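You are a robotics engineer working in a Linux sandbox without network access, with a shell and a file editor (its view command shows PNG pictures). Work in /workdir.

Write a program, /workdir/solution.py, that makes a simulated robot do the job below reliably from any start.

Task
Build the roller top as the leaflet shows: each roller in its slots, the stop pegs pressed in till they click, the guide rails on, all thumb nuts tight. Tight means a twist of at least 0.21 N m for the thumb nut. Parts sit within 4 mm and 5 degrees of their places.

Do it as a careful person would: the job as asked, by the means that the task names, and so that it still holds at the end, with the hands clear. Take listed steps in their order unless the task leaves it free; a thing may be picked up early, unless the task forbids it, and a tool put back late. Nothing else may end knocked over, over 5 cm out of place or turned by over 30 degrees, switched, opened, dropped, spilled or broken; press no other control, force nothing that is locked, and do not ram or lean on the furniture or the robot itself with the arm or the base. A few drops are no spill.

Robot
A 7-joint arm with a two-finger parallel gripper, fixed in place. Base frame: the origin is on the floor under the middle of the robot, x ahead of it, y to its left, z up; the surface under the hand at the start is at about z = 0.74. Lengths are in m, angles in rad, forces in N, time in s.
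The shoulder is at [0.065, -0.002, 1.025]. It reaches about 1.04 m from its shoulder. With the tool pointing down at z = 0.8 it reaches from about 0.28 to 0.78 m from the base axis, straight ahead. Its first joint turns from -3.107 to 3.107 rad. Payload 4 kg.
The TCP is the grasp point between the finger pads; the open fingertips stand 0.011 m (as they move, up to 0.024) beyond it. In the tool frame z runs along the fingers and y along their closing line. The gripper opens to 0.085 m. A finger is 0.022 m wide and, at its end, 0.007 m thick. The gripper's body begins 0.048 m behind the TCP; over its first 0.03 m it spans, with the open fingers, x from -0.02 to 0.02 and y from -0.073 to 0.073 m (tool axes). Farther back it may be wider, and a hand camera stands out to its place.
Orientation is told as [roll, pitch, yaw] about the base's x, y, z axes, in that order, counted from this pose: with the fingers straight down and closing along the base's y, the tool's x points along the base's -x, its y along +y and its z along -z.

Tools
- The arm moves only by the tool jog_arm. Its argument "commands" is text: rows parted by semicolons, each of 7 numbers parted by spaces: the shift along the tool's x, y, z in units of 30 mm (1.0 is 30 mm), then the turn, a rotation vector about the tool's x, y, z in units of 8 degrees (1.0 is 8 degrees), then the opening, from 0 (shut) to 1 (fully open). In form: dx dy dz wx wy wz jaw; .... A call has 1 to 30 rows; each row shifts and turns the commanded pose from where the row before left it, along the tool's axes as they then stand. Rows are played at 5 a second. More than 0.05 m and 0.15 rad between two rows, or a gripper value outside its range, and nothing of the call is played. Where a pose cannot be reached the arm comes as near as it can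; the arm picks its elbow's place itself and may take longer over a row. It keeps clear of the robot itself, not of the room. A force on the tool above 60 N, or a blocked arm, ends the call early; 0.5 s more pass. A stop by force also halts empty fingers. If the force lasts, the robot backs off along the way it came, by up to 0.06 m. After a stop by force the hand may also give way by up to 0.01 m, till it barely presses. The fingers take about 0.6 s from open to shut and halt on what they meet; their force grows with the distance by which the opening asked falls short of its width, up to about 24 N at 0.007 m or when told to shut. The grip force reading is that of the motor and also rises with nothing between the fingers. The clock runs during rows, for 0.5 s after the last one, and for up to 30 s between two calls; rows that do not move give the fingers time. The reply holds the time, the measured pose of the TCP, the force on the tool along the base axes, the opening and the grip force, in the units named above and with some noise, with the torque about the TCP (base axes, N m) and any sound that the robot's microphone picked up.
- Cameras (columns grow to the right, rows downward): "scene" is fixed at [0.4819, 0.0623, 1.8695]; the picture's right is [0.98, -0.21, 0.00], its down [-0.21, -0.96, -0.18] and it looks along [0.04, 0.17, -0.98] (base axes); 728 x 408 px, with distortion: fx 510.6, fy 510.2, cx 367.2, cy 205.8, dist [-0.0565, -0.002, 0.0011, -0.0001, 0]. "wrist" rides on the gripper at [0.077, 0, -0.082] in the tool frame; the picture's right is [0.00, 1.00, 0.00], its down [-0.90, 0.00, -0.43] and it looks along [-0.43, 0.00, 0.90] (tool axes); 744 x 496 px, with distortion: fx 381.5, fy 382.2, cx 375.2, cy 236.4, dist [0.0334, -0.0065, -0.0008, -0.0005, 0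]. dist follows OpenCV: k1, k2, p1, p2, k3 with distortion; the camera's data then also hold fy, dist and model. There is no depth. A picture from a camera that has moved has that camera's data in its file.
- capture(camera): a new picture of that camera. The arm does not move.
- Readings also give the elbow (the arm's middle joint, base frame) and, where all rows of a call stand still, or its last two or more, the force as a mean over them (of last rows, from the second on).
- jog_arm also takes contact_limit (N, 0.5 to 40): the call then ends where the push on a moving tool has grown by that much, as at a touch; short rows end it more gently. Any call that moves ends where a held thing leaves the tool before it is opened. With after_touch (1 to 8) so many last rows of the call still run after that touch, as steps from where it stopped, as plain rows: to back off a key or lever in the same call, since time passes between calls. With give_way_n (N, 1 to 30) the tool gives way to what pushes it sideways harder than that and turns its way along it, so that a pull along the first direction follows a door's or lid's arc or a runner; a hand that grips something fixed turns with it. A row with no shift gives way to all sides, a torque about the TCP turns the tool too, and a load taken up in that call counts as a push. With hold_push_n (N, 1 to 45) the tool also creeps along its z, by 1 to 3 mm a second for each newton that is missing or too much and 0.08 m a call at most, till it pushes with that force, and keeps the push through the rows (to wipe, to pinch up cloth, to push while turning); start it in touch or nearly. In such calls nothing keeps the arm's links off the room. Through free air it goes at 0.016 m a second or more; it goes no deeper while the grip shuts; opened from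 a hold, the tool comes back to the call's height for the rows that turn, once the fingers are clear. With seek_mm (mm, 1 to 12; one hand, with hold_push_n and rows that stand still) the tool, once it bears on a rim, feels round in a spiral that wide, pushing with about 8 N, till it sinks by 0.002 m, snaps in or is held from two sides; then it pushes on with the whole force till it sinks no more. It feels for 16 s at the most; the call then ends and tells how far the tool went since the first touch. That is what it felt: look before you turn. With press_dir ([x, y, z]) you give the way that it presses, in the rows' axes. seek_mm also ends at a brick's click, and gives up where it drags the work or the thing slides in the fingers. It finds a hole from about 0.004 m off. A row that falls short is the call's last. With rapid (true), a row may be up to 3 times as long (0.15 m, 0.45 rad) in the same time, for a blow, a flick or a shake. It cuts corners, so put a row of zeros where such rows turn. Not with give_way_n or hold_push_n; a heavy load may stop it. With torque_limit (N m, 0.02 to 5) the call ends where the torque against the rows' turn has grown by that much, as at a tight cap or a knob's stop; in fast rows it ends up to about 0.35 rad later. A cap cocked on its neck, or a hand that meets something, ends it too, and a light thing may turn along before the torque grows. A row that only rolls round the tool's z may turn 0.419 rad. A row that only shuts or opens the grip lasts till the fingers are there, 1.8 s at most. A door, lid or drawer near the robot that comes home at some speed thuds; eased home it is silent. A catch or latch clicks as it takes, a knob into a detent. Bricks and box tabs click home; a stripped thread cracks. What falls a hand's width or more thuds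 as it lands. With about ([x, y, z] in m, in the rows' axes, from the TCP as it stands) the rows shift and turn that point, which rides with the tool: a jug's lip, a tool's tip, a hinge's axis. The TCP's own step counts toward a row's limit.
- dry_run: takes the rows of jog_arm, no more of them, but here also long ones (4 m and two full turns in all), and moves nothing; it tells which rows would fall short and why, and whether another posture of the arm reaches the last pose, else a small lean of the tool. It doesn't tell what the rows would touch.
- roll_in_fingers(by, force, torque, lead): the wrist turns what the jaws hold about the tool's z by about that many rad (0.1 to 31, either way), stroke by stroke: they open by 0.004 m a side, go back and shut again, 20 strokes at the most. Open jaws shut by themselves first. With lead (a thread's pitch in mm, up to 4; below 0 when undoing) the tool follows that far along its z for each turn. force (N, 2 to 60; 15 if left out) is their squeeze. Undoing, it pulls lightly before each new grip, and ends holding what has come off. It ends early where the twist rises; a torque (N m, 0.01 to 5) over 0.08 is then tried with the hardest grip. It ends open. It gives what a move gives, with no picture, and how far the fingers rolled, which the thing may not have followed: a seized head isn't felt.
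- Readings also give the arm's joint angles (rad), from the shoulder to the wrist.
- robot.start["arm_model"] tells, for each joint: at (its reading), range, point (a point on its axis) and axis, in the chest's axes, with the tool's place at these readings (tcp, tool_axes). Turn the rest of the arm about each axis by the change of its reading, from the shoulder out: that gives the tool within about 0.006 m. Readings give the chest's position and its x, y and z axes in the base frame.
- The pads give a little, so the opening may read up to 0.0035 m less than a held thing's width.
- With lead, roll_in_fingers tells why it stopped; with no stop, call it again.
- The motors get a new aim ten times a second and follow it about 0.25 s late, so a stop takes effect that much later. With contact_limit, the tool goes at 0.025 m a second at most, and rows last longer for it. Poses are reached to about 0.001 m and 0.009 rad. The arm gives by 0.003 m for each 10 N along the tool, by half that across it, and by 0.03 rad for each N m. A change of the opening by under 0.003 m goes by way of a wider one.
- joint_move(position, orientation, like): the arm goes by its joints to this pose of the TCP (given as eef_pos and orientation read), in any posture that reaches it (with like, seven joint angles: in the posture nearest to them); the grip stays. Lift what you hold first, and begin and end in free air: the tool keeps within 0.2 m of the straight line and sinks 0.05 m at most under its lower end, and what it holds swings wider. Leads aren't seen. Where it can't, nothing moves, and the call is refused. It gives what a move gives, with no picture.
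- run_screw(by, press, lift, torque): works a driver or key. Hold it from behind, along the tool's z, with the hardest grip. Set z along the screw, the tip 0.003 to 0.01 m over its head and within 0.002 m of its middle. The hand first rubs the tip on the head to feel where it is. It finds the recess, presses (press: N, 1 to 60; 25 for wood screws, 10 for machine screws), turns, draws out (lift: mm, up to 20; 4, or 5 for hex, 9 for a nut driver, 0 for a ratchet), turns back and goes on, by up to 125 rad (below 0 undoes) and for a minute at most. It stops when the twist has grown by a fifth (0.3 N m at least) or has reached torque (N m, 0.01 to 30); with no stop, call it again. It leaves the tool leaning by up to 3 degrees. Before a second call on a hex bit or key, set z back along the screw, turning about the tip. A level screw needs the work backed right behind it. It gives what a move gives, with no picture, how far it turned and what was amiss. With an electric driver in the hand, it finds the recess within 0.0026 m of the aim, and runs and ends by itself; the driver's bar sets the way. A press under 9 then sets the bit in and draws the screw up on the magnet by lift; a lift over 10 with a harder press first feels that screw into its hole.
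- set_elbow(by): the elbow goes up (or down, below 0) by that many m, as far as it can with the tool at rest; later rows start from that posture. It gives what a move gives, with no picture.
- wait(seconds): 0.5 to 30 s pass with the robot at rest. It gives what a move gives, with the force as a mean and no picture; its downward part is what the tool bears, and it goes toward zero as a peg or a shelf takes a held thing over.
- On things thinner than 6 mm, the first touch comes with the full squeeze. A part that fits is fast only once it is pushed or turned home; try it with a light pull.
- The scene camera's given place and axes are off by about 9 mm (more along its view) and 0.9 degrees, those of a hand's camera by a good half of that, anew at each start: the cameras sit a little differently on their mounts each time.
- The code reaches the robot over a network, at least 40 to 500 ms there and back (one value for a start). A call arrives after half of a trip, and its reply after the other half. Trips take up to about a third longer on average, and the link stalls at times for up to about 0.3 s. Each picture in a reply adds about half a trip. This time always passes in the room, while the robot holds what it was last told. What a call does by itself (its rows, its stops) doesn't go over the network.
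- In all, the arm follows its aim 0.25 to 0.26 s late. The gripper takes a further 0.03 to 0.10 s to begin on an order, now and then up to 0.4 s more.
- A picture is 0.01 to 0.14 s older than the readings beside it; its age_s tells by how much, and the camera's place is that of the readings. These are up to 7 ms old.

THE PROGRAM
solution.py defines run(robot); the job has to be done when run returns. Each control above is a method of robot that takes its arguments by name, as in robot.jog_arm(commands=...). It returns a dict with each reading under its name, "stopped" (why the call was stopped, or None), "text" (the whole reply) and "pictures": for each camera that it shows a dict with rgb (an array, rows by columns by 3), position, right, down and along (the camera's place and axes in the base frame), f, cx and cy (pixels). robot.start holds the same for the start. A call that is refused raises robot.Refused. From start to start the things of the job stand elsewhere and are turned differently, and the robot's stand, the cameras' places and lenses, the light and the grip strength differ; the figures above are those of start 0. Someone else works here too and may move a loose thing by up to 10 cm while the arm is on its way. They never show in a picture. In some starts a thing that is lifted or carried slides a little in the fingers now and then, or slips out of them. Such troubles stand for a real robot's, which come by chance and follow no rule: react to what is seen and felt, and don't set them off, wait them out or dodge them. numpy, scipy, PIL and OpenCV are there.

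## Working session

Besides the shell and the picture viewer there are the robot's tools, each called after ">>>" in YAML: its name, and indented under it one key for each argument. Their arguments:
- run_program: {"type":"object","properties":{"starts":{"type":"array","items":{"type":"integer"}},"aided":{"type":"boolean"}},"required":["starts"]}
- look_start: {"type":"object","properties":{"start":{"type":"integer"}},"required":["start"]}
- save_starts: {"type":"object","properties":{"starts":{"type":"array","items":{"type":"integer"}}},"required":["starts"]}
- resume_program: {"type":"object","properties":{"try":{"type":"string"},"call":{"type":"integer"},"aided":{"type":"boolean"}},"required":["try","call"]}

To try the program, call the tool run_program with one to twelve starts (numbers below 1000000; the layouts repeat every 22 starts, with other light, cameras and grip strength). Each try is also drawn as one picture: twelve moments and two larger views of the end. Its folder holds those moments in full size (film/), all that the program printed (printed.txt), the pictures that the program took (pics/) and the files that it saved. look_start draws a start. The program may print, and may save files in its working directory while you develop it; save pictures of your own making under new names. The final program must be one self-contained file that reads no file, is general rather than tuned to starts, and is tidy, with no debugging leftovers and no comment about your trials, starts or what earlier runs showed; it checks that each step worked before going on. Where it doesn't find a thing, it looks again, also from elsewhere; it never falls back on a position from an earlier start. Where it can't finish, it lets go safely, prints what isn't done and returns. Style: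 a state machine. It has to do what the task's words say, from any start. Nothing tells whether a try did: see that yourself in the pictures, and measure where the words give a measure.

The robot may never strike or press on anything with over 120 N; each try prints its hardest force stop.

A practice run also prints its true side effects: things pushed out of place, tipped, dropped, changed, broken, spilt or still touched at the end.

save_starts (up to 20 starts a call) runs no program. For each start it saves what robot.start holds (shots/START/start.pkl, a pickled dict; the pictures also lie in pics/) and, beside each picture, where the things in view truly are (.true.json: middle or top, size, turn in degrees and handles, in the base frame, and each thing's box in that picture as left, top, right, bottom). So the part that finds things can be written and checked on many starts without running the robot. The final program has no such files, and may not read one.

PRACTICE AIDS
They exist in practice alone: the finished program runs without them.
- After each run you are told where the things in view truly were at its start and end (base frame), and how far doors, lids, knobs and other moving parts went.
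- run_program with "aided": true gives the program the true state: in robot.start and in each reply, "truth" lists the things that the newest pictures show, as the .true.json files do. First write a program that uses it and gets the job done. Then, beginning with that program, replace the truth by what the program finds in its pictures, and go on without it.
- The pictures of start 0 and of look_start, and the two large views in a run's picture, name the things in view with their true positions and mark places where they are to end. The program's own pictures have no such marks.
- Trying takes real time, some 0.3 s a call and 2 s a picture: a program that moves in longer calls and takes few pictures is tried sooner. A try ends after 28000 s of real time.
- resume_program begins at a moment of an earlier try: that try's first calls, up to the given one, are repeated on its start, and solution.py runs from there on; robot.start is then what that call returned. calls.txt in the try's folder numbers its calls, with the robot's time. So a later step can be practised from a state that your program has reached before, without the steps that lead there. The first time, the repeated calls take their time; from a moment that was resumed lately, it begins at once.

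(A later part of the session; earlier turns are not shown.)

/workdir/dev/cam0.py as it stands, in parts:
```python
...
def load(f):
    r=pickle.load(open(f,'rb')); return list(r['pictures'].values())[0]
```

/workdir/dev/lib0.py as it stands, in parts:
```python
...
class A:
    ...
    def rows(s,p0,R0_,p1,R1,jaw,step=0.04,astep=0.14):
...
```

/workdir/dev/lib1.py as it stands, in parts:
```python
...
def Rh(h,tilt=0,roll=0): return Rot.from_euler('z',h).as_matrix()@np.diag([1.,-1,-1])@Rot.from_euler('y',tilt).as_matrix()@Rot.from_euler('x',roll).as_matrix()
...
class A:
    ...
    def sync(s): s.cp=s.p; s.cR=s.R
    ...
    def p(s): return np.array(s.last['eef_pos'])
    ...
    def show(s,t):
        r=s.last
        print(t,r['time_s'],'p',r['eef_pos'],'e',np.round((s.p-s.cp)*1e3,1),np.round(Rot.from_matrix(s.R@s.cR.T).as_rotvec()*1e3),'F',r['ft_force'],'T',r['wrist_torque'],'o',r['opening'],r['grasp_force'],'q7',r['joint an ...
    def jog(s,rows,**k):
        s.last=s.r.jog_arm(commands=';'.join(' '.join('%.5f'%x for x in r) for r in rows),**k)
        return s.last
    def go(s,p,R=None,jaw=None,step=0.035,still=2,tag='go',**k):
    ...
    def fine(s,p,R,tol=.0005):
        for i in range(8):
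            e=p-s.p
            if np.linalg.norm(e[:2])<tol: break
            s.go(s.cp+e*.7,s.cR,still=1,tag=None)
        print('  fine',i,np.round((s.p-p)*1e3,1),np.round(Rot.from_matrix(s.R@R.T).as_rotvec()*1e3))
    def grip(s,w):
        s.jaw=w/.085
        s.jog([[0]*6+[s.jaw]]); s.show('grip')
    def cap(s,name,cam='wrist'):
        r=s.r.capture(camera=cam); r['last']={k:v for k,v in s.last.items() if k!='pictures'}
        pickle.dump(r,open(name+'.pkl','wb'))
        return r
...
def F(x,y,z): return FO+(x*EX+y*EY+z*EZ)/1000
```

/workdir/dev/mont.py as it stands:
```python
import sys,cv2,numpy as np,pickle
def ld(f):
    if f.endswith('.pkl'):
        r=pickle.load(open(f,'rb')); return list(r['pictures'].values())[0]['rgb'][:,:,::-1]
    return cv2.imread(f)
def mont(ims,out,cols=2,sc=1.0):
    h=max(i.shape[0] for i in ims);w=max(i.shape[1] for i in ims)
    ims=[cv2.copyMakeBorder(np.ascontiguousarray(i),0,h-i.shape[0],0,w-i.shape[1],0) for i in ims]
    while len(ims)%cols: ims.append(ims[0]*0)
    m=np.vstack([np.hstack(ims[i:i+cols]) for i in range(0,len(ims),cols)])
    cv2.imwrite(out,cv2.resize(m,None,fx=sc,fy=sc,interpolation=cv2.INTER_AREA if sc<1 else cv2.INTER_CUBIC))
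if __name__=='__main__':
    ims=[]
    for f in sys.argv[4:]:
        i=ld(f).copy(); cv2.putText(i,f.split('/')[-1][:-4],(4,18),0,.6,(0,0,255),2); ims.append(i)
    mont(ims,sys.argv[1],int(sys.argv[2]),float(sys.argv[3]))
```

>>> resume_program:
  try: "runs/007_start7"
  call: 164
  aided: true

```text
start 7: the program ran to its end; ended at 490 s after 59 calls; force stops 0; side effects: none; picture: runs/008_start7/film.png
truly, at the start (base frame, m): roller frame middle [0.481, 0.283, 0.77], turned -47.0 degrees; plain roller middle [0.194, 0.627, 0.76], turned -60.0 degrees; plain roller middle [0.254, 0.523, 0.76], turned -60.0 degrees; plain roller middle [0.67, 0.152, 0.76], turned -46.0 degrees; brake roller middle [0.284, 0.471, 0.76], turned -60.0 degrees; plain roller middle [0.754, 0.066, 0.76], turned -46.0 degrees; plain roller middle [0.224, 0.575, 0.76], turned -60.0 degrees; brake roller middle [0.712, 0.109, 0.76], turned -46.0 degrees; guide rail middle [0.332, 0.166, 0.748], turned 132.0 degrees; guide rail middle [0.37, 0.19, 0.748], turned -45.0 degrees; thumb nut middle [0.074, 0.486, 0.748], turned -78.0 degrees; thumb nut middle [0.193, 0.373, 0.748], turned 87.0 degrees; thumb nut middle [0.112, 0.431, 0.748], turned 47.0 degrees; thumb nut middle [0.197, 0.225, 0.748], turned -26.0 degrees; stop peg middle [0.698, -0.101, 0.765], turned -20.0 degrees; stop peg middle [0.62, 0.043, 0.765], turned 45.0 degrees
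truly, at the end (base frame, m): roller frame middle [0.48, 0.283, 0.77], turned -47.0 degrees; plain roller middle [0.377, 0.391, 0.764], turned -47.0 degrees; plain roller middle [0.438, 0.328, 0.764], turned -47.0 degrees; plain roller middle [0.498, 0.264, 0.764], turned -47.0 degrees; brake roller middle [0.469, 0.297, 0.764], turned -47.0 degrees; plain roller middle [0.528, 0.232, 0.764], turned -47.0 degrees; plain roller middle [0.408, 0.361, 0.764], turned -47.0 degrees; brake roller middle [0.559, 0.2, 0.764], turned -47.0 degrees; guide rail middle [0.427, 0.234, 0.782], turned 133.0 degrees; guide rail middle [0.533, 0.333, 0.782], turned -47.0 degrees; thumb nut middle [0.074, 0.486, 0.748], turned -78.0 degrees; thumb nut middle [0.34, 0.327, 0.799], turned -178.0 degrees; thumb nut middle [0.112, 0.431, 0.748], turned 47.0 degrees; thumb nut middle [0.197, 0.225, 0.748], turned -26.0 degrees; stop peg middle [0.568, 0.148, 0.78], turned -20.0 degrees; stop peg middle [0.609, 0.187, 0.778], turned 45.0 degrees
0.01] o 0.028 37.8 q7 -0.258  {'mean force': [0.42, -0.05, 0.33]}
go 311.9 p [0.3397, 0.3285, 0.8296] e [0.2 1.2 0.3] [ 0.  0. -2.] F [-0.5, -0.4, 0.0] T [0.02, -0.05, -0.03] o 0.028 37.7 q7 -0.272  {'mean force': [0.17, 0.22, -0.87]}
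  fine 1 [-0.2 -0.   0.3] [ 0.  0. -2.]
touch z 0.8252999999999999 seat z 0.8152999999999999
go 314.7 p [0.3401, 0.3268, 0.8199] e [0.8 0.3 6.8] [ 1.  4. -2.] F [0.4, 0.6, 0.7] T [0.04, 0.06, -0.01] o 0.028 37.3 q7 -0.271 stopped in row 2: the force on the tool changed by as much as was asked; the commanded pose now lies on the row's line, as far along as the tool got {'stopped in row 2': "the force on the tool changed by as much as was asked; the commanded pose now lies on the row's line, as far along as the tool got"}
go 321.0 p [0.34, 0.3268, 0.8199] e [-0.1  0.   0. ] [ 3. -3.  5.] F [-0.2, -0.1, -0.3] T [-0.01, -0.02, -0.02] o 0.028 37.3 q7 -0.269 stopped in row 6: it sank and bears again, or is held from two sides; the commanded pose is now the measured one {'mean force': [0.37, -0.92, 4.75], 'the tool went since the first touch': [0.0, 0.0, 0.0], 'stopped in row 6': 'it sank and bears again, or is held from two sides; the commanded pose is now the measured one'}
roll 369.6 p [0.3397, 0.3269, 0.8191] e [-0.3  0.1 -0.8] [   15.     7. -2572.] F [-0.9, 0.9, -0.2] T [0.0, -0.01, -0.04] o 0.0417 0.1 q7 -2.199  {'mean force': [0.02, 0.25, -0.28], 'fingers rolled': 12.008, 'strokes': 5}
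roll 427.9 p [0.3403, 0.3265, 0.8178] e [ 0.3 -0.3 -2.1] [ 5.00e+00  1.00e+00 -2.01e+03] F [0.2, 0.5, 0.2] T [-0.04, 0.01, 0.02] o 0.0421 0.0 q7 -1.724  {'mean force': [0.13, 0.12, 0.07], 'fingers rolled': 12.008, 'strokes': 5}
roll 487.4 p [0.3393, 0.3271, 0.818] e [-0.7  0.3 -1.9] [   10.    -3. -1449.] F [0.2, 0.0, -0.2] T [-0.01, -0.01, -0.01] o 0.0421 0.1 q7 -1.29  {'mean force': [0.03, 0.29, 0.01], 'fingers rolled': 12.008, 'strokes': 6}
time_s: 487.4
eef_pos: [0.3393, 0.3271, 0.818]
orientation: [-0.012, 0.005, 2.448]
ft_force: [0.2, 0.0, -0.2]
mean force: [0.03, 0.29, 0.01]
wrist_torque: [-0.01, -0.01, -0.01]
opening: 0.0421
grasp_force: 0.1
joint angles: [1.089, 0.597, 0.325, 1.901, -0.283, 0.675, -1.29]
elbow: [0.1739, 0.2094, 1.3731]
chest position: [0.0002, 0.0, 1.0249]
chest axes: [[1.0, 0.0, 0.0], [0.0, 1.0, 0.0], [0.0, 0.0, 1.0]]
fingers rolled: 12.008
strokes: 6
go 489.1 p [0.3397, 0.3272, 0.8777] e [ 0.4  0.1 -0.3] [0. 0. 0.] F [-0.1, 0.4, -0.3] T [0.01, -0.02, 0.03] o 0.0421 0.1 q7 -1.34  {'mean force': [-0.05, -0.13, 0.75]}
```

```bash
cd /workdir; cat > dev/pp.sh <<'EOF'
#!/bin/bash
sed -e "s/{'mean force': \[[^]]*\]}//" -e "s/stopped in row[^{]*{/{/" -e "s/'stopped in row \([0-9]*\)': .\(.\{25\}\)[^}]*}/STOP \1 \2}/" $1/printed.txt
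EOF
chmod +x dev/pp.sh; dev/pp.sh runs/008* | head -27 | cut -c1-280;  python3 dev/mont.py dev/v/a.png 3 0.7 runs/008*/{g0_a,g0_c,g0_e,g1_b,g1_c,g1_e,n0_a,n0_c,n0_d,n0_e0,n0_e2,n0_f}.pkl
```

```text
go 252.0 p [0.3704, 0.1892, 0.8978] e [ 0.9 -0.8 -1.2] [ 9. -6. -3.] F [0.9, 0.5, 0.0] T [-0.01, -0.03, -0.02] o 0.0343 0.2 q7 -1.237  
go 254.0 p [0.3696, 0.1903, 0.7981] e [ 0.1  0.3 -0.9] [ 8. -5. -3.] F [-0.2, 0.0, -0.3] T [-0.01, 0.01, -0.03] o 0.0343 0.1 q7 -1.176  
  fine 0 [ 0.1  0.3 -0.9] [ 8. -5. -3.]
go 256.2 p [0.3705, 0.1905, 0.7679] e [ 1.   0.5 -1.1] [ 8. -5. -3.] F [0.1, -1.5, -0.5] T [-0.01, 0.02, 0.03] o 0.0343 0.1 q7 -1.157  
grip 257.3 p [0.3704, 0.1908, 0.7682] e [ 0.9  0.8 -0.8] [ 9. -6. -3.] F [-0.5, 1.4, 0.1] T [-0.12, -0.09, 0.0] o 0.016 37.8 q7 -1.155  
go 259.0 p [0.3724, 0.1928, 0.8693] e [2.9 2.8 0.3] [ 8. -5. -3.] F [0.2, -0.1, -1.2] T [-0.02, 0.02, 0.0] o 0.016 38.1 q7 -1.218  
go 261.7 p [0.5342, 0.3337, 0.8587] e [ 1.3  0.7 -0.5] [11. -5. -6.] F [0.2, -0.4, -1.4] T [0.0, 0.0, -0.02] o 0.016 38.0 q7 -1.323  
go 263.0 p [0.5345, 0.3326, 0.8334] e [ 1.6 -0.4  0.2] [10. -3. -6.] F [-0.8, 0.2, -0.9] T [0.0, 0.01, -0.02] o 0.016 37.5 q7 -1.316  
  fine 2 [-0.2  0.4  0.6] [11. -5. -5.]
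touch z 0.8291999999999999 seat z 0.8031999999999999
go 267.1 p [0.5328, 0.3335, 0.8177] e [ 2.   0.9 18.8] [10. -3. -5.] F [-0.9, 0.1, -0.5] T [0.01, -0.05, 0.0] o 0.016 37.6 q7 -1.314 {STOP 1 the force on the tool cha}
go 271.9 p [0.5335, 0.3322, 0.8107] e [ 0.7 -1.3 -7. ] [36. 23.  2.] F [1.0, -1.5, 1.2] T [0.06, 0.1, -0.07] o 0.016 37.6 q7 -1.274 {'mean force': [-0.97, -0.89, 6.14], 'the tool went since the first touch': [0.0005, -0.0015, -0.0064], STOP 6 it sank and bears again, }
grip 273.3 p [0.5335, 0.3321, 0.8096] e [ 0.  -0.1 -1.1] [0. 0. 0.] F [0.1, -0.3, 0.0] T [0.0, 0.02, -0.02] o 0.0302 0.0 q7 -1.274  
go 275.0 p [0.532, 0.3323, 0.8888] e [-0.9 -0.7 -0.4] [-1. -1. -1.] F [0.3, -0.1, 0.3] T [0.0, -0.02, -0.02] o 0.0302 0.0 q7 -1.332  
go 278.0 p [0.3575, 0.1356, 0.8996] e [-0.7 -0.7  0.6] [-4. -1.  4.] F [0.4, 0.0, -0.5] T [-0.02, -0.01, 0.01] o 0.0339 0.1 q7 -1.178  
go 279.9 p [0.3565, 0.1379, 0.799] e [-1.7  1.6  0. ] [-5. -0.  4.] F [-0.7, 0.7, 0.7] T [-0.01, 0.01, -0.01] o 0.0339 0.1 q7 -1.093  
  fine 1 [-0.2  0.   0. ] [-4. -1.  4.]
go 283.3 p [0.3603, 0.1352, 0.768] e [ 0.8  0.1 -1. ] [-5. -0.  4.] F [-0.9, 0.1, 0.0] T [0.04, -0.01, -0.01] o 0.0339 0.0 q7 -1.056  
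grip 284.4 p [0.3605, 0.1352, 0.7683] e [ 1.   0.1 -0.7] [-4. -1.  4.] F [0.7, -0.4, -0.4] T [-0.02, 0.05, 0.0] o 0.0162 37.4 q7 -1.056  
go 286.1 p [0.3583, 0.1375, 0.8677] e [ 0.1  1.2 -1.3] [-5. -0.  4.] F [-0.6, 0.6, -0.3] T [-0.02, 0.01, -0.01] o 0.0162 38.1 q7 -1.15  
go 288.2 p [0.4557, 0.2028, 0.859] e [-0.2 -0.3 -0.3] [-1. -4. -1.] F [-0.8, -0.3, -0.8] T [-0.02, -0.02, -0.01] o 0.0162 38.1 q7 -1.157  
go 289.5 p [0.4562, 0.2028, 0.8329] e [ 0.3 -0.3 -0.4] [-1. -4. -1.] F [0.6, 0.1, -0.9] T [-0.02, -0.01, 0.0] o 0.0162 37.7 q7 -1.145  
  fine 0 [ 0.3 -0.3 -0.4] [-1. -4. -1.]
touch z 0.8292999999999999 seat z 0.8032999999999999
go 292.0 p [0.4567, 0.2037, 0.8021] e [0.8 0.6 2.8] [-1. -4.  1.] F [0.3, -1.0, 0.1] T [-0.06, 0.2, 0.33] o 0.0162 38.3 q7 -1.131 {STOP 2 the force on the tool cha}
grip 293.4 p [0.4566, 0.2037, 0.8021] e [-0.1  0.   0. ] [0. 0. 0.] F [-0.6, 0.5, -0.9] T [0.01, 0.02, 0.03] o 0.0302 0.2 q7 -1.131  
go 295.0 p [0.4552, 0.204, 0.8883] e [-0.7  0.9 -1. ] [-1. -4.  1.] F [-0.2, -0.1, 0.7] T [0.02, 0.01, 0.0] o 0.0302 0.1 q7 -1.171  
```

View /workdir/dev/v/a.png

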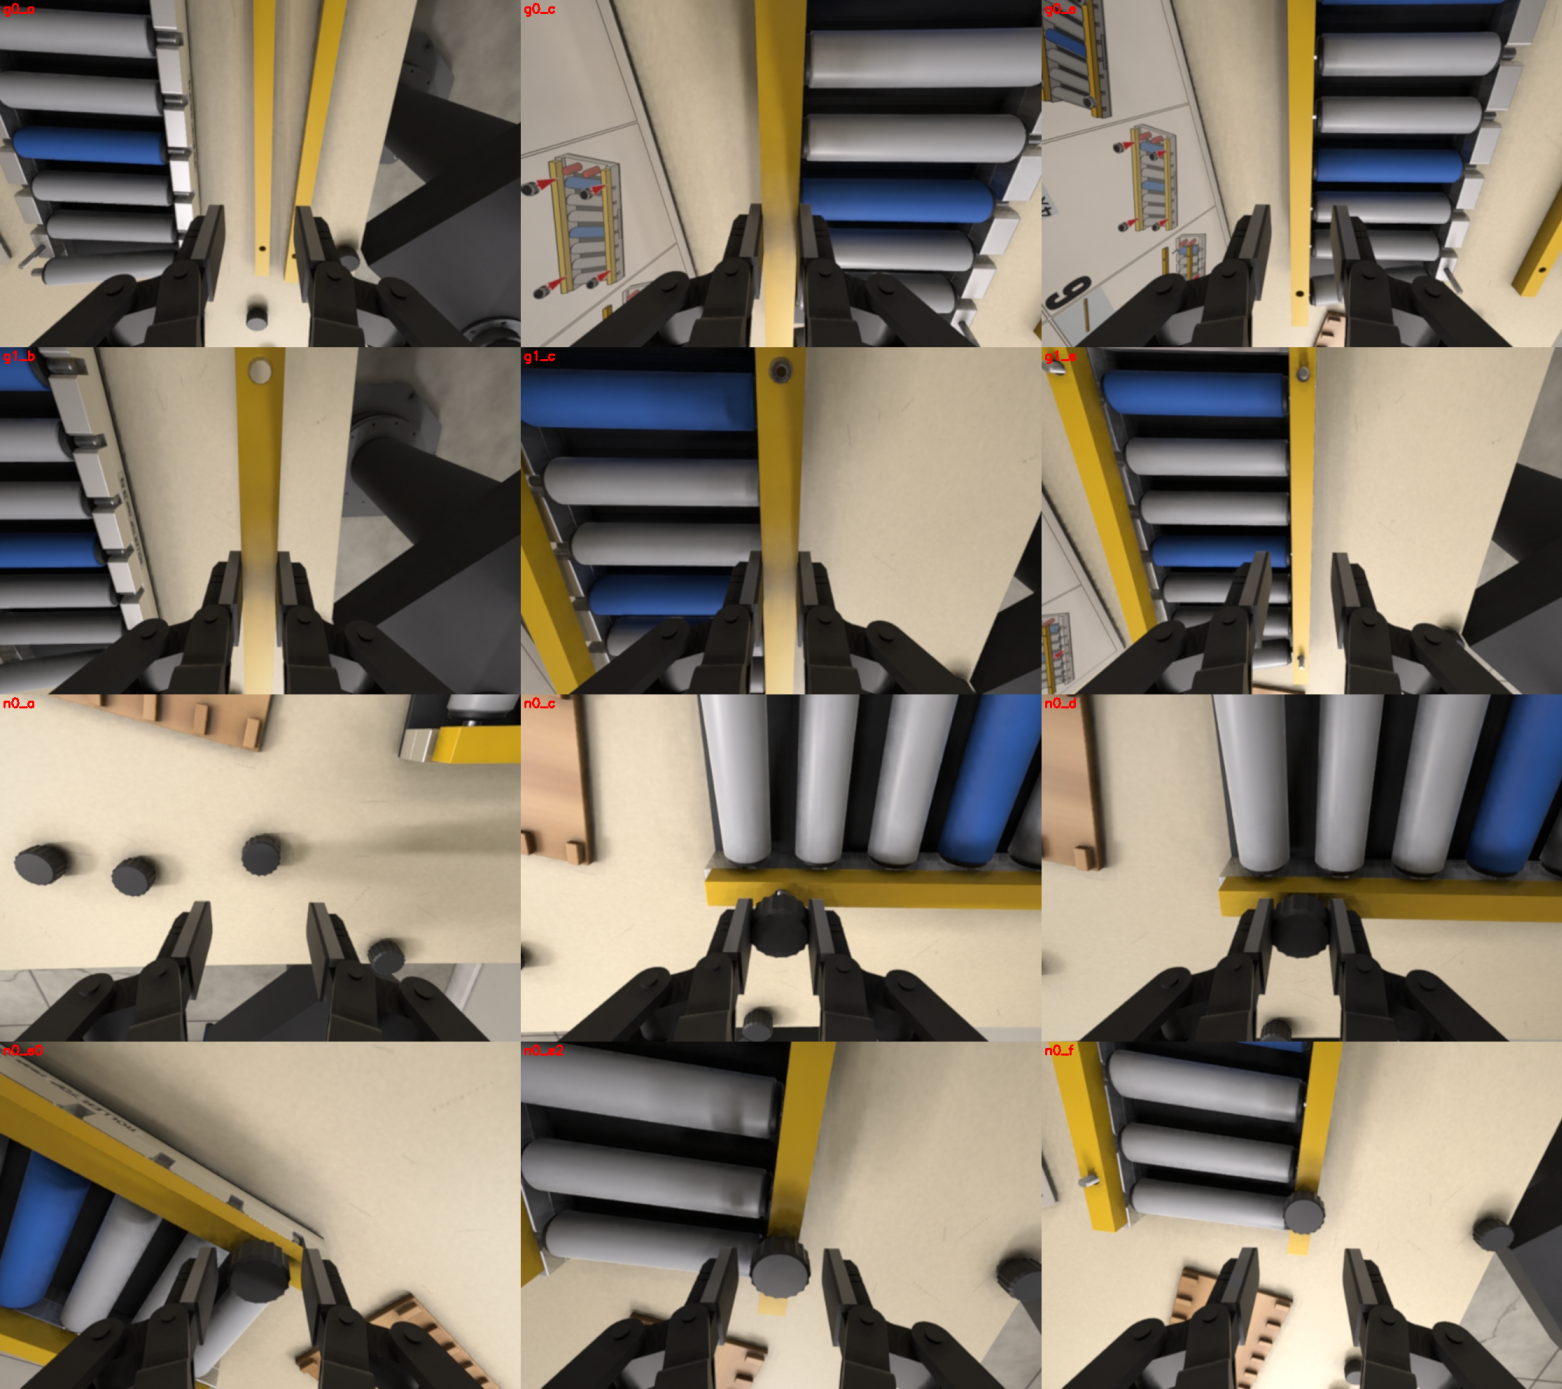

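```bash
cd /workdir; python3 -c "
import pickle,glob
for f in ['007_start7/r6_d','007_start7/s1','008_start7/g0_a','008_start7/g0_c','008_start7/g0_e','008_start7/g1_b','008_start7/g1_e','008_start7/n0_c','008_start7/n0_d','008_start7/n0_e0','008_start7/n0_e1','008_start7/n0_e2']:
    r=pickle.load(open('runs/'+f+'.pkl','rb'))
    print(f,[(t['name'][:7],t['centre'],t['yaw'],t['tilt']) for t in r['truth'] if (t['name']=='plain roller' and t['centre'][0]<.395) or 'peg' in t['name'] or ('rail' in t['name'] and t['centre'][2]>.76) or ('nut' in t['name'] and t['centre'][2]>.76)])
"; sed -n '1,3p;160,168p' runs/008*/calls.txt;  sed -n '1,3p' runs/007*/calls.txt; ls -la --time-style=full-iso runs/008*/solution.py solution.py runs/007*/solution.py; python3 - <<'EOF'
a=open('/workdir/runs/007_start7/calls.txt').read().splitlines();b=open('/workdir/runs/008_start7/calls.txt').read().splitlines()
for i in range(0,164,12): print(a[i],'|',b[i])
EOF
```

```text
007_start7/r6_d [('plain r', [0.377, 0.392, 0.764], -47.0, 90), ('stop pe', [0.698, -0.101, 0.765], -20.0, 0), ('stop pe', [0.62, 0.043, 0.765], 45.0, 0)]
007_start7/s1 [('plain r', [0.377, 0.392, 0.764], -47.0, 90), ('stop pe', [0.568, 0.149, 0.777], -20.0, 0), ('stop pe', [0.609, 0.187, 0.777], 45.0, 0)]
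008_start7/g0_a [('plain r', [0.38, 0.394, 0.775], -46.0, 99), ('stop pe', [0.568, 0.148, 0.78], -20.0, 2), ('stop pe', [0.609, 0.186, 0.778], 45.0, 2)]
008_start7/g0_c [('plain r', [0.38, 0.394, 0.775], -46.0, 99), ('guide r', [0.533, 0.333, 0.814], -47.0, 0), ('stop pe', [0.568, 0.148, 0.78], -20.0, 2), ('stop pe', [0.609, 0.186, 0.778], 45.0, 2)]
008_start7/g0_e [('plain r', [0.38, 0.394, 0.775], -46.0, 98), ('guide r', [0.534, 0.333, 0.791], -47.0, 3), ('stop pe', [0.568, 0.148, 0.78], -20.0, 2), ('stop pe', [0.609, 0.186, 0.778], 45.0, 2)]
008_start7/g1_b [('plain r', [0.38, 0.394, 0.775], -46.0, 98), ('guide r', [0.33, 0.169, 0.847], 132.0, 0), ('guide r', [0.534, 0.333, 0.791], -47.0, 3), ('stop pe', [0.568, 0.148, 0.78], -20.0, 2), ('stop pe', [0.609, 0.186, 0.778], 45.0, 2)]
008_start7/g1_e [('plain r', [0.38, 0.394, 0.775], -46.0, 98), ('guide r', [0.428, 0.234, 0.782], 133.0, 0), ('guide r', [0.534, 0.333, 0.791], -47.0, 3), ('stop pe', [0.568, 0.148, 0.78], -20.0, 2), ('stop pe', [0.609, 0.186, 0.778], 45.0, 2)]
008_start7/n0_c [('plain r', [0.38, 0.394, 0.775], -46.0, 98), ('guide r', [0.428, 0.234, 0.782], 133.0, 0), ('guide r', [0.534, 0.333, 0.791], -47.0, 3), ('thumb n', [0.339, 0.327, 0.814], 87.0, 1), ('stop pe', [0.568, 0.148, 0.78], -20.0, 2), ('stop pe', [0.609, 0.186, 0.778], 45.0, 2)]
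008_start7/n0_d [('plain r', [0.38, 0.394, 0.775], -46.0, 98), ('guide r', [0.428, 0.235, 0.782], 133.0, 0), ('guide r', [0.533, 0.333, 0.791], -47.0, 3), ('thumb n', [0.34, 0.327, 0.804], 87.0, 0), ('stop pe', [0.568, 0.148, 0.78], -20.0, 2), ('stop pe', [0.609, 0.186, 0.778], 45.0, 2)]
008_start7/n0_e0 [('plain r', [0.377, 0.392, 0.764], -47.0, 90), ('guide r', [0.427, 0.234, 0.782], 133.0, 0), ('guide r', [0.533, 0.333, 0.782], -47.0, 0), ('thumb n', [0.34, 0.327, 0.803], 120.0, 0), ('stop pe', [0.568, 0.148, 0.78], -20.0, 1), ('stop pe', [0.609, 0.187, 0.778], 45.0, 1)]
008_start7/n0_e1 [('plain r', [0.377, 0.391, 0.764], -47.0, 90), ('guide r', [0.427, 0.234, 0.782], 133.0, 0), ('guide r', [0.533, 0.333, 0.782], -47.0, 0), ('thumb n', [0.34, 0.327, 0.801], 151.0, 0), ('stop pe', [0.568, 0.148, 0.78], -20.0, 1), ('stop pe', [0.609, 0.187, 0.778], 45.0, 1)]
008_start7/n0_e2 [('plain r', [0.377, 0.391, 0.764], -47.0, 90), ('guide r', [0.427, 0.234, 0.782], 133.0, 0), ('guide r', [0.533, 0.333, 0.782], -47.0, 0), ('thumb n', [0.34, 0.327, 0.799], -178.0, 0), ('stop pe', [0.568, 0.148, 0.78], -20.0, 1), ('stop pe', [0.609, 0.187, 0.778], 45.0, 1)]
1 2.3 s jog_arm
2 5.9 s jog_arm
3 6.0 s capture
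160 245.4 s capture
161 246.6 s jog_arm
162 248.3 s jog_arm
163 248.4 s capture
164 248.6 s capture
165 252.0 s jog_arm
166 252.2 s capture
167 254.0 s jog_arm
168 256.2 s jog_arm
1 2.3 s jog_arm
2 5.9 s jog_arm
3 6.1 s capture
-rw-r--r-- 1 agent agent 4147 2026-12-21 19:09:28.494265517 +0000 runs/007_start7/solution.py
-rw-r--r-- 1 agent agent 4560 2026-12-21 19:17:17.013608148 +0000 runs/008_start7/solution.py
-rw-r--r-- 1 agent agent 4560 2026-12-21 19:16:54.303328750 +0000 solution.py
1 2.3 s jog_arm | 1 2.3 s jog_arm
13 21.8 s capture | 13 21.3 s capture
25 41.7 s jog_arm | 25 41.5 s jog_arm
37 55.6 s jog_arm | 37 55.0 s jog_arm
49 75.8 s jog_arm | 49 74.8 s jog_arm
61 92.3 s capture | 61 91.4 s capture
73 108.5 s capture | 73 107.2 s capture
85 127.6 s capture | 85 126.1 s capture
97 148.8 s jog_arm | 97 147.0 s jog_arm
109 169.6 s jog_arm | 109 167.4 s jog_arm
121 182.4 s capture | 121 179.5 s capture
133 201.6 s jog_arm | 133 198.0 s jog_arm
145 216.1 s capture | 145 215.6 s capture
157 234.7 s capture | 157 233.9 s capture
```

View /workdir/runs/008_start7/film.png

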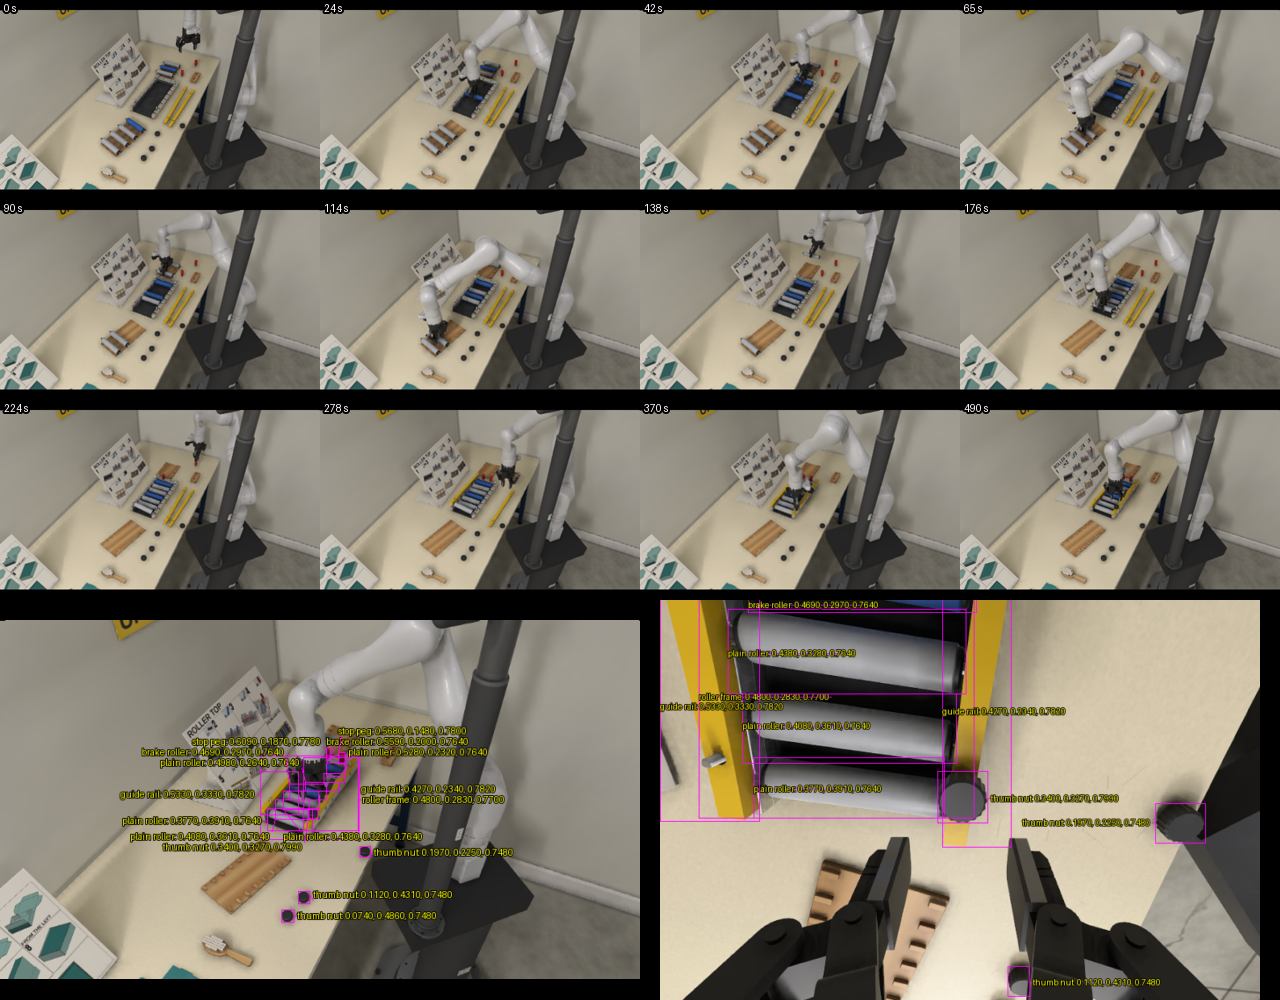

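```bash
cd /workdir; cat dev/lib1.py > solution.py; cat >> solution.py <<'EOF'
def nutinfo(r,c):
    return [(t['centre'],t['yaw'],t['tilt']) for t in r.get('truth',[]) if ('nut' in t['name'] and np.linalg.norm(np.array(t['centre'])-c)<.05) or 'frame' in t['name']]
def run(robot):
    global FO,FY,EX,EY
    FO=np.array([.637,.32,.74]);FY=np.radians(-38)
    EX=np.array([np.cos(FY),np.sin(FY),0]);EY=np.array([-np.sin(FY),np.cos(FY),0])
    mode=int(abs(robot.start['pictures']['scene']['position'][0]-.4819)>1e-3 or abs(robot.start['pictures']['scene']['f']-510.6)>.1 or robot.start['ft_force']!=[-0.2, -0.2, 0.4])
    print('mode',mode,time.time())
    a=A(robot)
    a.go([.3,.4,.95],Rh(np.pi-.3)); a.go([.3,.4,.9],Rh(1.2))
    th=np.radians(24 if mode==0 else 13)
    h0=.002+.011*np.sin(th); hm=(h0+.017)/2; L=.024-(hm-h0)/np.cos(th)
    R=Rh(1.2,th); c=np.array([.274,.401,.74+hm]); p=c-L*R[:,2]
    a.go(p+.06*EZ,R,jaw=.55); a.cap('n_a'); a.go(p+.02*EZ,R); a.fine(p+.02*EZ,R)
    a.go(a.cp-.02*EZ,contact_limit=8); a.grip(0); loc=a.R.T@(c-a.p); up=a.R.T@EZ; a.go(p+.12*EZ,R)
    s=F(128,72.5,61); az=np.arctan2(s[1],s[0]-.06)
    R=Rh(az,th); p=s+hm*EZ-R@loc
    a.go(p+.06*EZ-.08*EY,R); a.cap('s0','scene'); a.go(p+.03*EZ,R); a.go(p+.004*EZ,R); a.fine(p+.004*EZ,R); a.cap('n_c'); print('touch z',p[2],a.last['joint angles'])
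    a.go(a.cp-.016*EZ,contact_limit=3)
    a.go(a.cp,still=5,hold_push_n=5,seek_mm=3,press_dir=list(-up)); print(nutinfo(a.cap('n_d'),s)); a.cap('s1','scene')
    c=a.p+a.R@loc; print('c',c,s)
    half=np.radians(50 if mode==0 else 70)
    def arc(u,v,jaw,step,**k):
        n=int(np.ceil(abs(v-u)/step)); rows=[]
        for t in np.linspace(u,v,n+1)[1:]:
            Q=Rh(az-t,th) if mode==0 else R@Rot.from_euler('z',t).as_matrix()
            q=c-Q@loc
            rows.append(list(a.cR.T@(q-a.cp)/.03)+list(np.degrees(Rot.from_matrix(a.cR.T@Q).as_rotvec())/8)+[jaw]); a.cp=q;a.cR=Q
        a.jog(rows,**k); a.show('arc%.1f'%v)
        if a.last['stopped']: a.sync()
        return a.last['stopped']
    st=.14 if mode==0 else .4
    arc(0,half,0,st)
    for i in range(7):
        a.grip(.038); arc(half,-half,a.jaw,st); a.grip(.024); arc(-half,half,a.jaw,st)
        if i%2==0: print(nutinfo(a.cap('n_e%d'%i),s))
    a.grip(.04);a.go(a.cp+.08*EZ)
    a.go(F(0,-60,200),Rh(FY+np.pi/2,.5)); a.cap('l0')
    a.go(F(0,-20,200),Rh(FY+np.pi/2,.9)); a.cap('l1')
    a.go(F(0,-60,200),Rh(FY+np.pi/2,0)); a.cap('s2','scene')
    a.go(F(0,-60,200),Rh(FY,0)); a.cap('s3','scene')
    a.go(F(0,-20,200),Rh(FY+np.pi,0)); a.cap('l2');
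    a.go(F(-100,-110,100),Rh(FY+np.pi,0),jaw=0); a.go(F(-100,-100,40)); a.go(F(0,-100,40)); a.go(F(0,-76,40),step=.003); print(nutinfo(a.cap('l3'),s))
    print(time.time())
EOF
```

```text
(no output)
```

>>> run_program:
  starts: [0,22]
  aided: true

```text
start 0: the program ran to its end; ended at 160 s after 72 calls; force stops 0; side effects: rt frame is still touched; picture: runs/009_start0/film.png
truly, at the start (base frame, m): roller frame middle [0.637, 0.32, 0.77], turned -38.0 degrees; plain roller middle [0.317, 0.574, 0.76], turned -45.0 degrees; plain roller middle [0.402, 0.489, 0.76], turned -45.0 degrees; plain roller middle [0.814, 0.149, 0.76], turned -29.0 degrees; brake roller middle [0.444, 0.446, 0.76], turned -45.0 degrees; plain roller middle [0.919, 0.091, 0.76], turned -29.0 degrees; plain roller middle [0.36, 0.531, 0.76], turned -45.0 degrees; brake roller middle [0.867, 0.12, 0.76], turned -29.0 degrees; guide rail middle [0.506, 0.128, 0.748], turned -43.0 degrees; guide rail middle [0.549, 0.169, 0.748], turned -44.0 degrees; thumb nut middle [0.234, 0.454, 0.748], turned 50.0 degrees; thumb nut middle [0.266, 0.598, 0.748], turned 110.0 degrees; thumb nut middle [0.274, 0.401, 0.748], turned 167.0 degrees; thumb nut middle [0.172, 0.414, 0.748], turned 137.0 degrees; stop peg middle [0.452, 0.107, 0.765], turned 168.0 degrees; stop peg middle [0.78, -0.03, 0.765], turned 2.0 degrees
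truly, at the end (base frame, m): roller frame middle [0.642, 0.325, 0.77], turned -38.0 degrees; plain roller middle [0.317, 0.574, 0.76], turned -45.0 degrees; plain roller middle [0.402, 0.489, 0.76], turned -45.0 degrees; plain roller middle [0.814, 0.149, 0.76], turned -29.0 degrees; brake roller middle [0.444, 0.446, 0.76], turned -45.0 degrees; plain roller middle [0.919, 0.091, 0.76], turned -29.0 degrees; plain roller middle [0.36, 0.531, 0.76], turned -45.0 degrees; brake roller middle [0.867, 0.12, 0.76], turned -29.0 degrees; guide rail middle [0.506, 0.128, 0.748], turned -43.0 degrees; guide rail middle [0.549, 0.169, 0.748], turned -44.0 degrees; thumb nut middle [0.234, 0.454, 0.748], turned 50.0 degrees; thumb nut middle [0.266, 0.598, 0.748], turned 110.0 degrees; thumb nut middle [0.788, 0.302, 0.802], turned 118.0 degrees; thumb nut middle [0.172, 0.414, 0.748], turned 137.0 degrees; stop peg middle [0.452, 0.107, 0.765], turned 168.0 degrees; stop peg middle [0.78, -0.03, 0.765], turned 2.0 degrees
, -0.03]}
arc-0.9 120.9 p [0.7841, 0.2866, 0.8264] e [ 4.4 -3.1  2.4] [-11.   2.   2.] F [-0.2, -0.2, -0.3] T [0.01, -0.01, 0.01] o 0.0379 0.2 q7 1.121  
grip 122.2 p [0.7798, 0.2888, 0.8262] e [ 0.1 -0.9  2.2] [-8. 11.  3.] F [-6.1, 0.3, 1.6] T [0.06, 0.14, 0.06] o 0.0282 10.6 q7 1.115  {'mean force': [-5.55, -0.06, 1.76]}
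arc0.9 125.6 p [0.7768, 0.2995, 0.8257] e [ 1.4 -0.2  1.7] [-6. 13. -0.] F [-7.3, 2.2, 1.4] T [0.06, 0.11, -0.01] o 0.0276 9.9 q7 -0.895  
[([0.637, 0.319, 0.77], -38.0, 0), ([0.782, 0.297, 0.802], 118.0, 0)]
grip 127.9 p [0.7768, 0.2995, 0.8258] e [ 1.4 -0.2  1.8] [-5. 13. -2.] F [1.0, -0.3, -0.3] T [0.02, -0.05, -0.02] o 0.0401 0.1 q7 -0.895  {'mean force': [-0.03, 0.16, 0.16]}
go 129.8 p [0.7797, 0.2986, 0.9071] e [ 4.3 -1.1  3.1] [-9.  1. -2.] F [-0.2, -0.1, 0.1] T [-0.01, 0.0, 0.0] o 0.0401 0.1 q7 -0.902  {'mean force': [-0.29, 0.03, 0.75]}
go 133.3 p [0.605, 0.2725, 0.9431] e [ 4.9 -0.2  3.1] [-11.  -1.  -4.] F [0.1, -0.2, -0.4] T [0.0, 0.01, 0.04] o 0.0401 0.1 q7 0.873  {'mean force': [-0.5, 0.28, 0.25]}
go 136.0 p [0.6282, 0.3033, 0.9427] e [ 3.5 -0.9  2.7] [-9.  5. -4.] F [-1.0, 0.7, 0.7] T [0.0, 0.01, 0.01] o 0.0401 0.1 q7 1.473  {'mean force': [-0.26, 0.31, -0.03]}
go 139.5 p [0.6044, 0.2719, 0.9429] e [ 4.3 -0.8  2.9] [-7.  3.  0.] F [-0.5, 0.2, 0.3] T [0.03, 0.01, -0.03] o 0.0401 0.0 q7 0.548  {'mean force': [-0.07, 0.06, 0.38]}
go 143.8 p [0.6039, 0.2716, 0.9432] e [ 3.8 -1.1  3.2] [-4.  3. -1.] F [0.7, -0.3, -0.3] T [0.04, -0.03, -0.04] o 0.0401 0.1 q7 -0.885  {'mean force': [-0.08, -0.28, -0.03]}
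go 150.3 p [0.6284, 0.3035, 0.9426] e [ 3.7 -0.7  2.6] [-9.  1. -4.] F [0.1, 0.9, -0.3] T [-0.03, 0.01, -0.03] o 0.0401 0.0 q7 1.962  {'mean force': [-0.37, -0.03, -0.32]}
go 153.1 p [0.4941, 0.293, 0.8439] e [ 3.6 -1.9  3.9] [-9.  1. -6.] F [-0.1, -0.1, 0.4] T [-0.01, 0.01, 0.01] o 0.0 18.3 q7 1.836  {'mean force': [0.08, 0.09, -0.76]}
go 154.8 p [0.5004, 0.3001, 0.7836] e [ 3.8 -2.7  3.6] [-9.  1. -6.] F [0.7, -0.6, -0.5] T [0.01, -0.01, -0.02] o 0.0 19.0 q7 1.822  {'mean force': [0.35, 0.31, -0.88]}
go 156.7 p [0.5779, 0.2382, 0.7831] e [ 2.5 -3.   3.1] [-9.  1. -6.] F [0.7, -0.8, 0.2] T [0.03, 0.01, -0.01] o 0.0 18.9 q7 1.993  {'mean force': [0.21, -0.68, 0.08]}
go 159.6 p [0.5877, 0.2495, 0.7819] e [ -2.5 -10.6   1.9] [-24.  15. -11.] F [-12.9, -12.0, 4.4] T [-0.1, 0.06, -0.06] o 0.0 18.4 q7 1.976  {'mean force': [-13.95, -13.26, 5.53]}
[([0.642, 0.325, 0.77], -38.0, 0), ([0.788, 0.302, 0.802], 118.0, 0)]
1797881715.967011

start 22: the program ran to its end; ended at 125 s after 69 calls; force stops 0; side effects: rt frame is still touched; picture: runs/009_start22/film.png
truly, at the start (base frame, m): roller frame middle [0.637, 0.32, 0.77], turned -38.0 degrees; plain roller middle [0.317, 0.574, 0.76], turned -45.0 degrees; plain roller middle [0.402, 0.489, 0.76], turned -45.0 degrees; plain roller middle [0.814, 0.149, 0.76], turned -29.0 degrees; brake roller middle [0.444, 0.446, 0.76], turned -45.0 degrees; plain roller middle [0.919, 0.091, 0.76], turned -29.0 degrees; plain roller middle [0.36, 0.531, 0.76], turned -45.0 degrees; brake roller middle [0.867, 0.12, 0.76], turned -29.0 degrees; guide rail middle [0.506, 0.128, 0.748], turned -43.0 degrees; guide rail middle [0.549, 0.169, 0.748], turned -44.0 degrees; thumb nut middle [0.234, 0.454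, 0.748], turned 50.0 degrees; thumb nut middle [0.266, 0.598, 0.748], turned 110.0 degrees; thumb nut middle [0.274, 0.401, 0.748], turned 167.0 degrees; thumb nut middle [0.172, 0.414, 0.748], turned 137.0 degrees; stop peg middle [0.452, 0.107, 0.765], turned 168.0 degrees; stop peg middle [0.78, -0.03, 0.765], turned 2.0 degrees
truly, at the end (base frame, m): roller frame middle [0.641, 0.324, 0.77], turned -38.0 degrees; plain roller middle [0.317, 0.574, 0.76], turned -45.0 degrees; plain roller middle [0.402, 0.489, 0.76], turned -45.0 degrees; plain roller middle [0.814, 0.149, 0.76], turned -29.0 degrees; brake roller middle [0.444, 0.446, 0.76], turned -45.0 degrees; plain roller middle [0.919, 0.091, 0.76], turned -29.0 degrees; plain roller middle [0.36, 0.531, 0.76], turned -45.0 degrees; brake roller middle [0.867, 0.12, 0.76], turned -29.0 degrees; guide rail middle [0.506, 0.128, 0.748], turned -43.0 degrees; guide rail middle [0.549, 0.169, 0.748], turned -44.0 degrees; thumb nut middle [0.234, 0.454, 0.748], turned 50.0 degrees; thumb nut middle [0.266, 0.598, 0.748], turned 110.0 degrees; thumb nut middle [0.786, 0.302, 0.802], turned -161.0 degrees; thumb nut middle [0.172, 0.414, 0.748], turned 137.0 degrees; stop peg middle [0.452, 0.107, 0.765], turned 168.0 degrees; stop peg middle [0.78, -0.03, 0.765], turned 2.0 degrees
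an force': [0.42, 0.02, -0.08]}
arc-1.2 91.1 p [0.7776, 0.2991, 0.8226] e [-2.1  1.  -1.1] [ 0. -2.  2.] F [-0.3, -0.8, -0.3] T [-0.01, -0.01, -0.02] o 0.0381 0.2 q7 1.049  
grip 92.0 p [0.7783, 0.2993, 0.8229] e [-1.4  1.2 -0.8] [ 1. -2. -0.] F [3.7, 0.5, -0.4] T [0.01, 0.06, -0.04] o 0.0292 23.4 q7 1.049  {'mean force': [1.83, 0.53, -0.1]}
arc1.2 94.8 p [0.7792, 0.2955, 0.8238] e [ 1.3 -0.7  0.7] [-6. -5. -3.] F [8.8, -0.1, 0.5] T [-0.27, 0.06, 0.02] o 0.0282 22.3 q7 -1.018  
[([0.637, 0.32, 0.77], -38.0, 0), ([0.783, 0.298, 0.802], -161.0, 0)]
grip 96.8 p [0.7792, 0.2955, 0.8237] e [ 1.3 -0.7  0.6] [-8. -3. -5.] F [0.1, 0.1, -0.6] T [0.01, -0.01, -0.04] o 0.0407 0.1 q7 -1.021  {'mean force': [0.3, 0.03, -0.05]}
go 98.3 p [0.7756, 0.2996, 0.904] e [-2.3  3.4  0.9] [ 2. -2.  3.] F [0.4, -0.6, 0.3] T [-0.03, -0.02, -0.02] o 0.0407 0.1 q7 -1.105  {'mean force': [0.15, 0.17, 0.5]}
go 102.0 p [0.5976, 0.2723, 0.9413] e [-2.5 -0.4  1.3] [-1. -3.  2.] F [-0.2, 0.6, 0.1] T [-0.01, 0.0, 0.0] o 0.0407 0.0 q7 1.059  {'mean force': [-0.18, 0.3, -0.03]}
go 104.4 p [0.6239, 0.3047, 0.9395] e [-0.8  0.5 -0.5] [-1.  1.  2.] F [0.2, 0.0, -0.2] T [-0.01, 0.02, 0.03] o 0.0407 0.0 q7 1.962  {'mean force': [0.12, -0.13, 0.67]}
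go 107.6 p [0.5984, 0.2747, 0.9402] e [-1.7  2.   0.2] [ 2. -1. -2.] F [0.1, 0.9, 0.0] T [-0.01, -0.01, 0.02] o 0.0407 0.0 q7 0.639  {'mean force': [-0.22, 0.17, 0.11]}
go 111.1 p [0.5988, 0.2741, 0.9394] e [-1.3  1.4 -0.6] [ 2. -4. -2.] F [-0.9, 0.0, -0.1] T [0.0, 0.0, 0.04] o 0.0407 0.1 q7 -0.798  {'mean force': [0.25, 0.34, -0.28]}
go 116.8 p [0.6224, 0.3048, 0.9399] e [-2.3  0.6 -0.1] [-1. -2.  0.] F [-0.3, -0.4, 0.3] T [-0.02, -0.01, -0.02] o 0.0407 0.0 q7 2.037  {'mean force': [0.15, 0.38, 0.08]}
go 118.9 p [0.4884, 0.2948, 0.8376] e [-2.1 -0.1 -2.4] [ 0. -3.  0.] F [-0.1, -0.3, 0.0] T [-0.01, 0.0, 0.02] o 0.0 31.2 q7 1.969  {'mean force': [-0.26, -0.18, -0.28]}
go 120.3 p [0.4968, 0.3016, 0.7785] e [ 0.2 -1.2 -1.5] [-1. -2.  0.] F [0.6, -0.5, 0.0] T [0.03, -0.02, 0.0] o 0.0 31.6 q7 1.967  {'mean force': [0.0, 0.09, -0.41]}
go 121.9 p [0.5752, 0.2406, 0.779] e [-0.2 -0.6 -1. ] [-1. -2.  0.] F [-0.4, 0.2, 0.6] T [0.01, -0.03, 0.0] o 0.0 30.9 q7 2.122  {'mean force': [0.22, -0.38, 0.23]}
go 124.5 p [0.5825, 0.2517, 0.7785] e [-7.7 -8.4 -1.5] [-11.  11.  -7.] F [-11.8, -12.9, 4.7] T [0.01, 0.0, -0.05] o 0.0 31.1 q7 2.094  {'mean force': [-12.01, -13.08, 5.43]}
[([0.641, 0.324, 0.77], -38.0, 0), ([0.786, 0.302, 0.802], -161.0, 0)]
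1797881680.4228575
```

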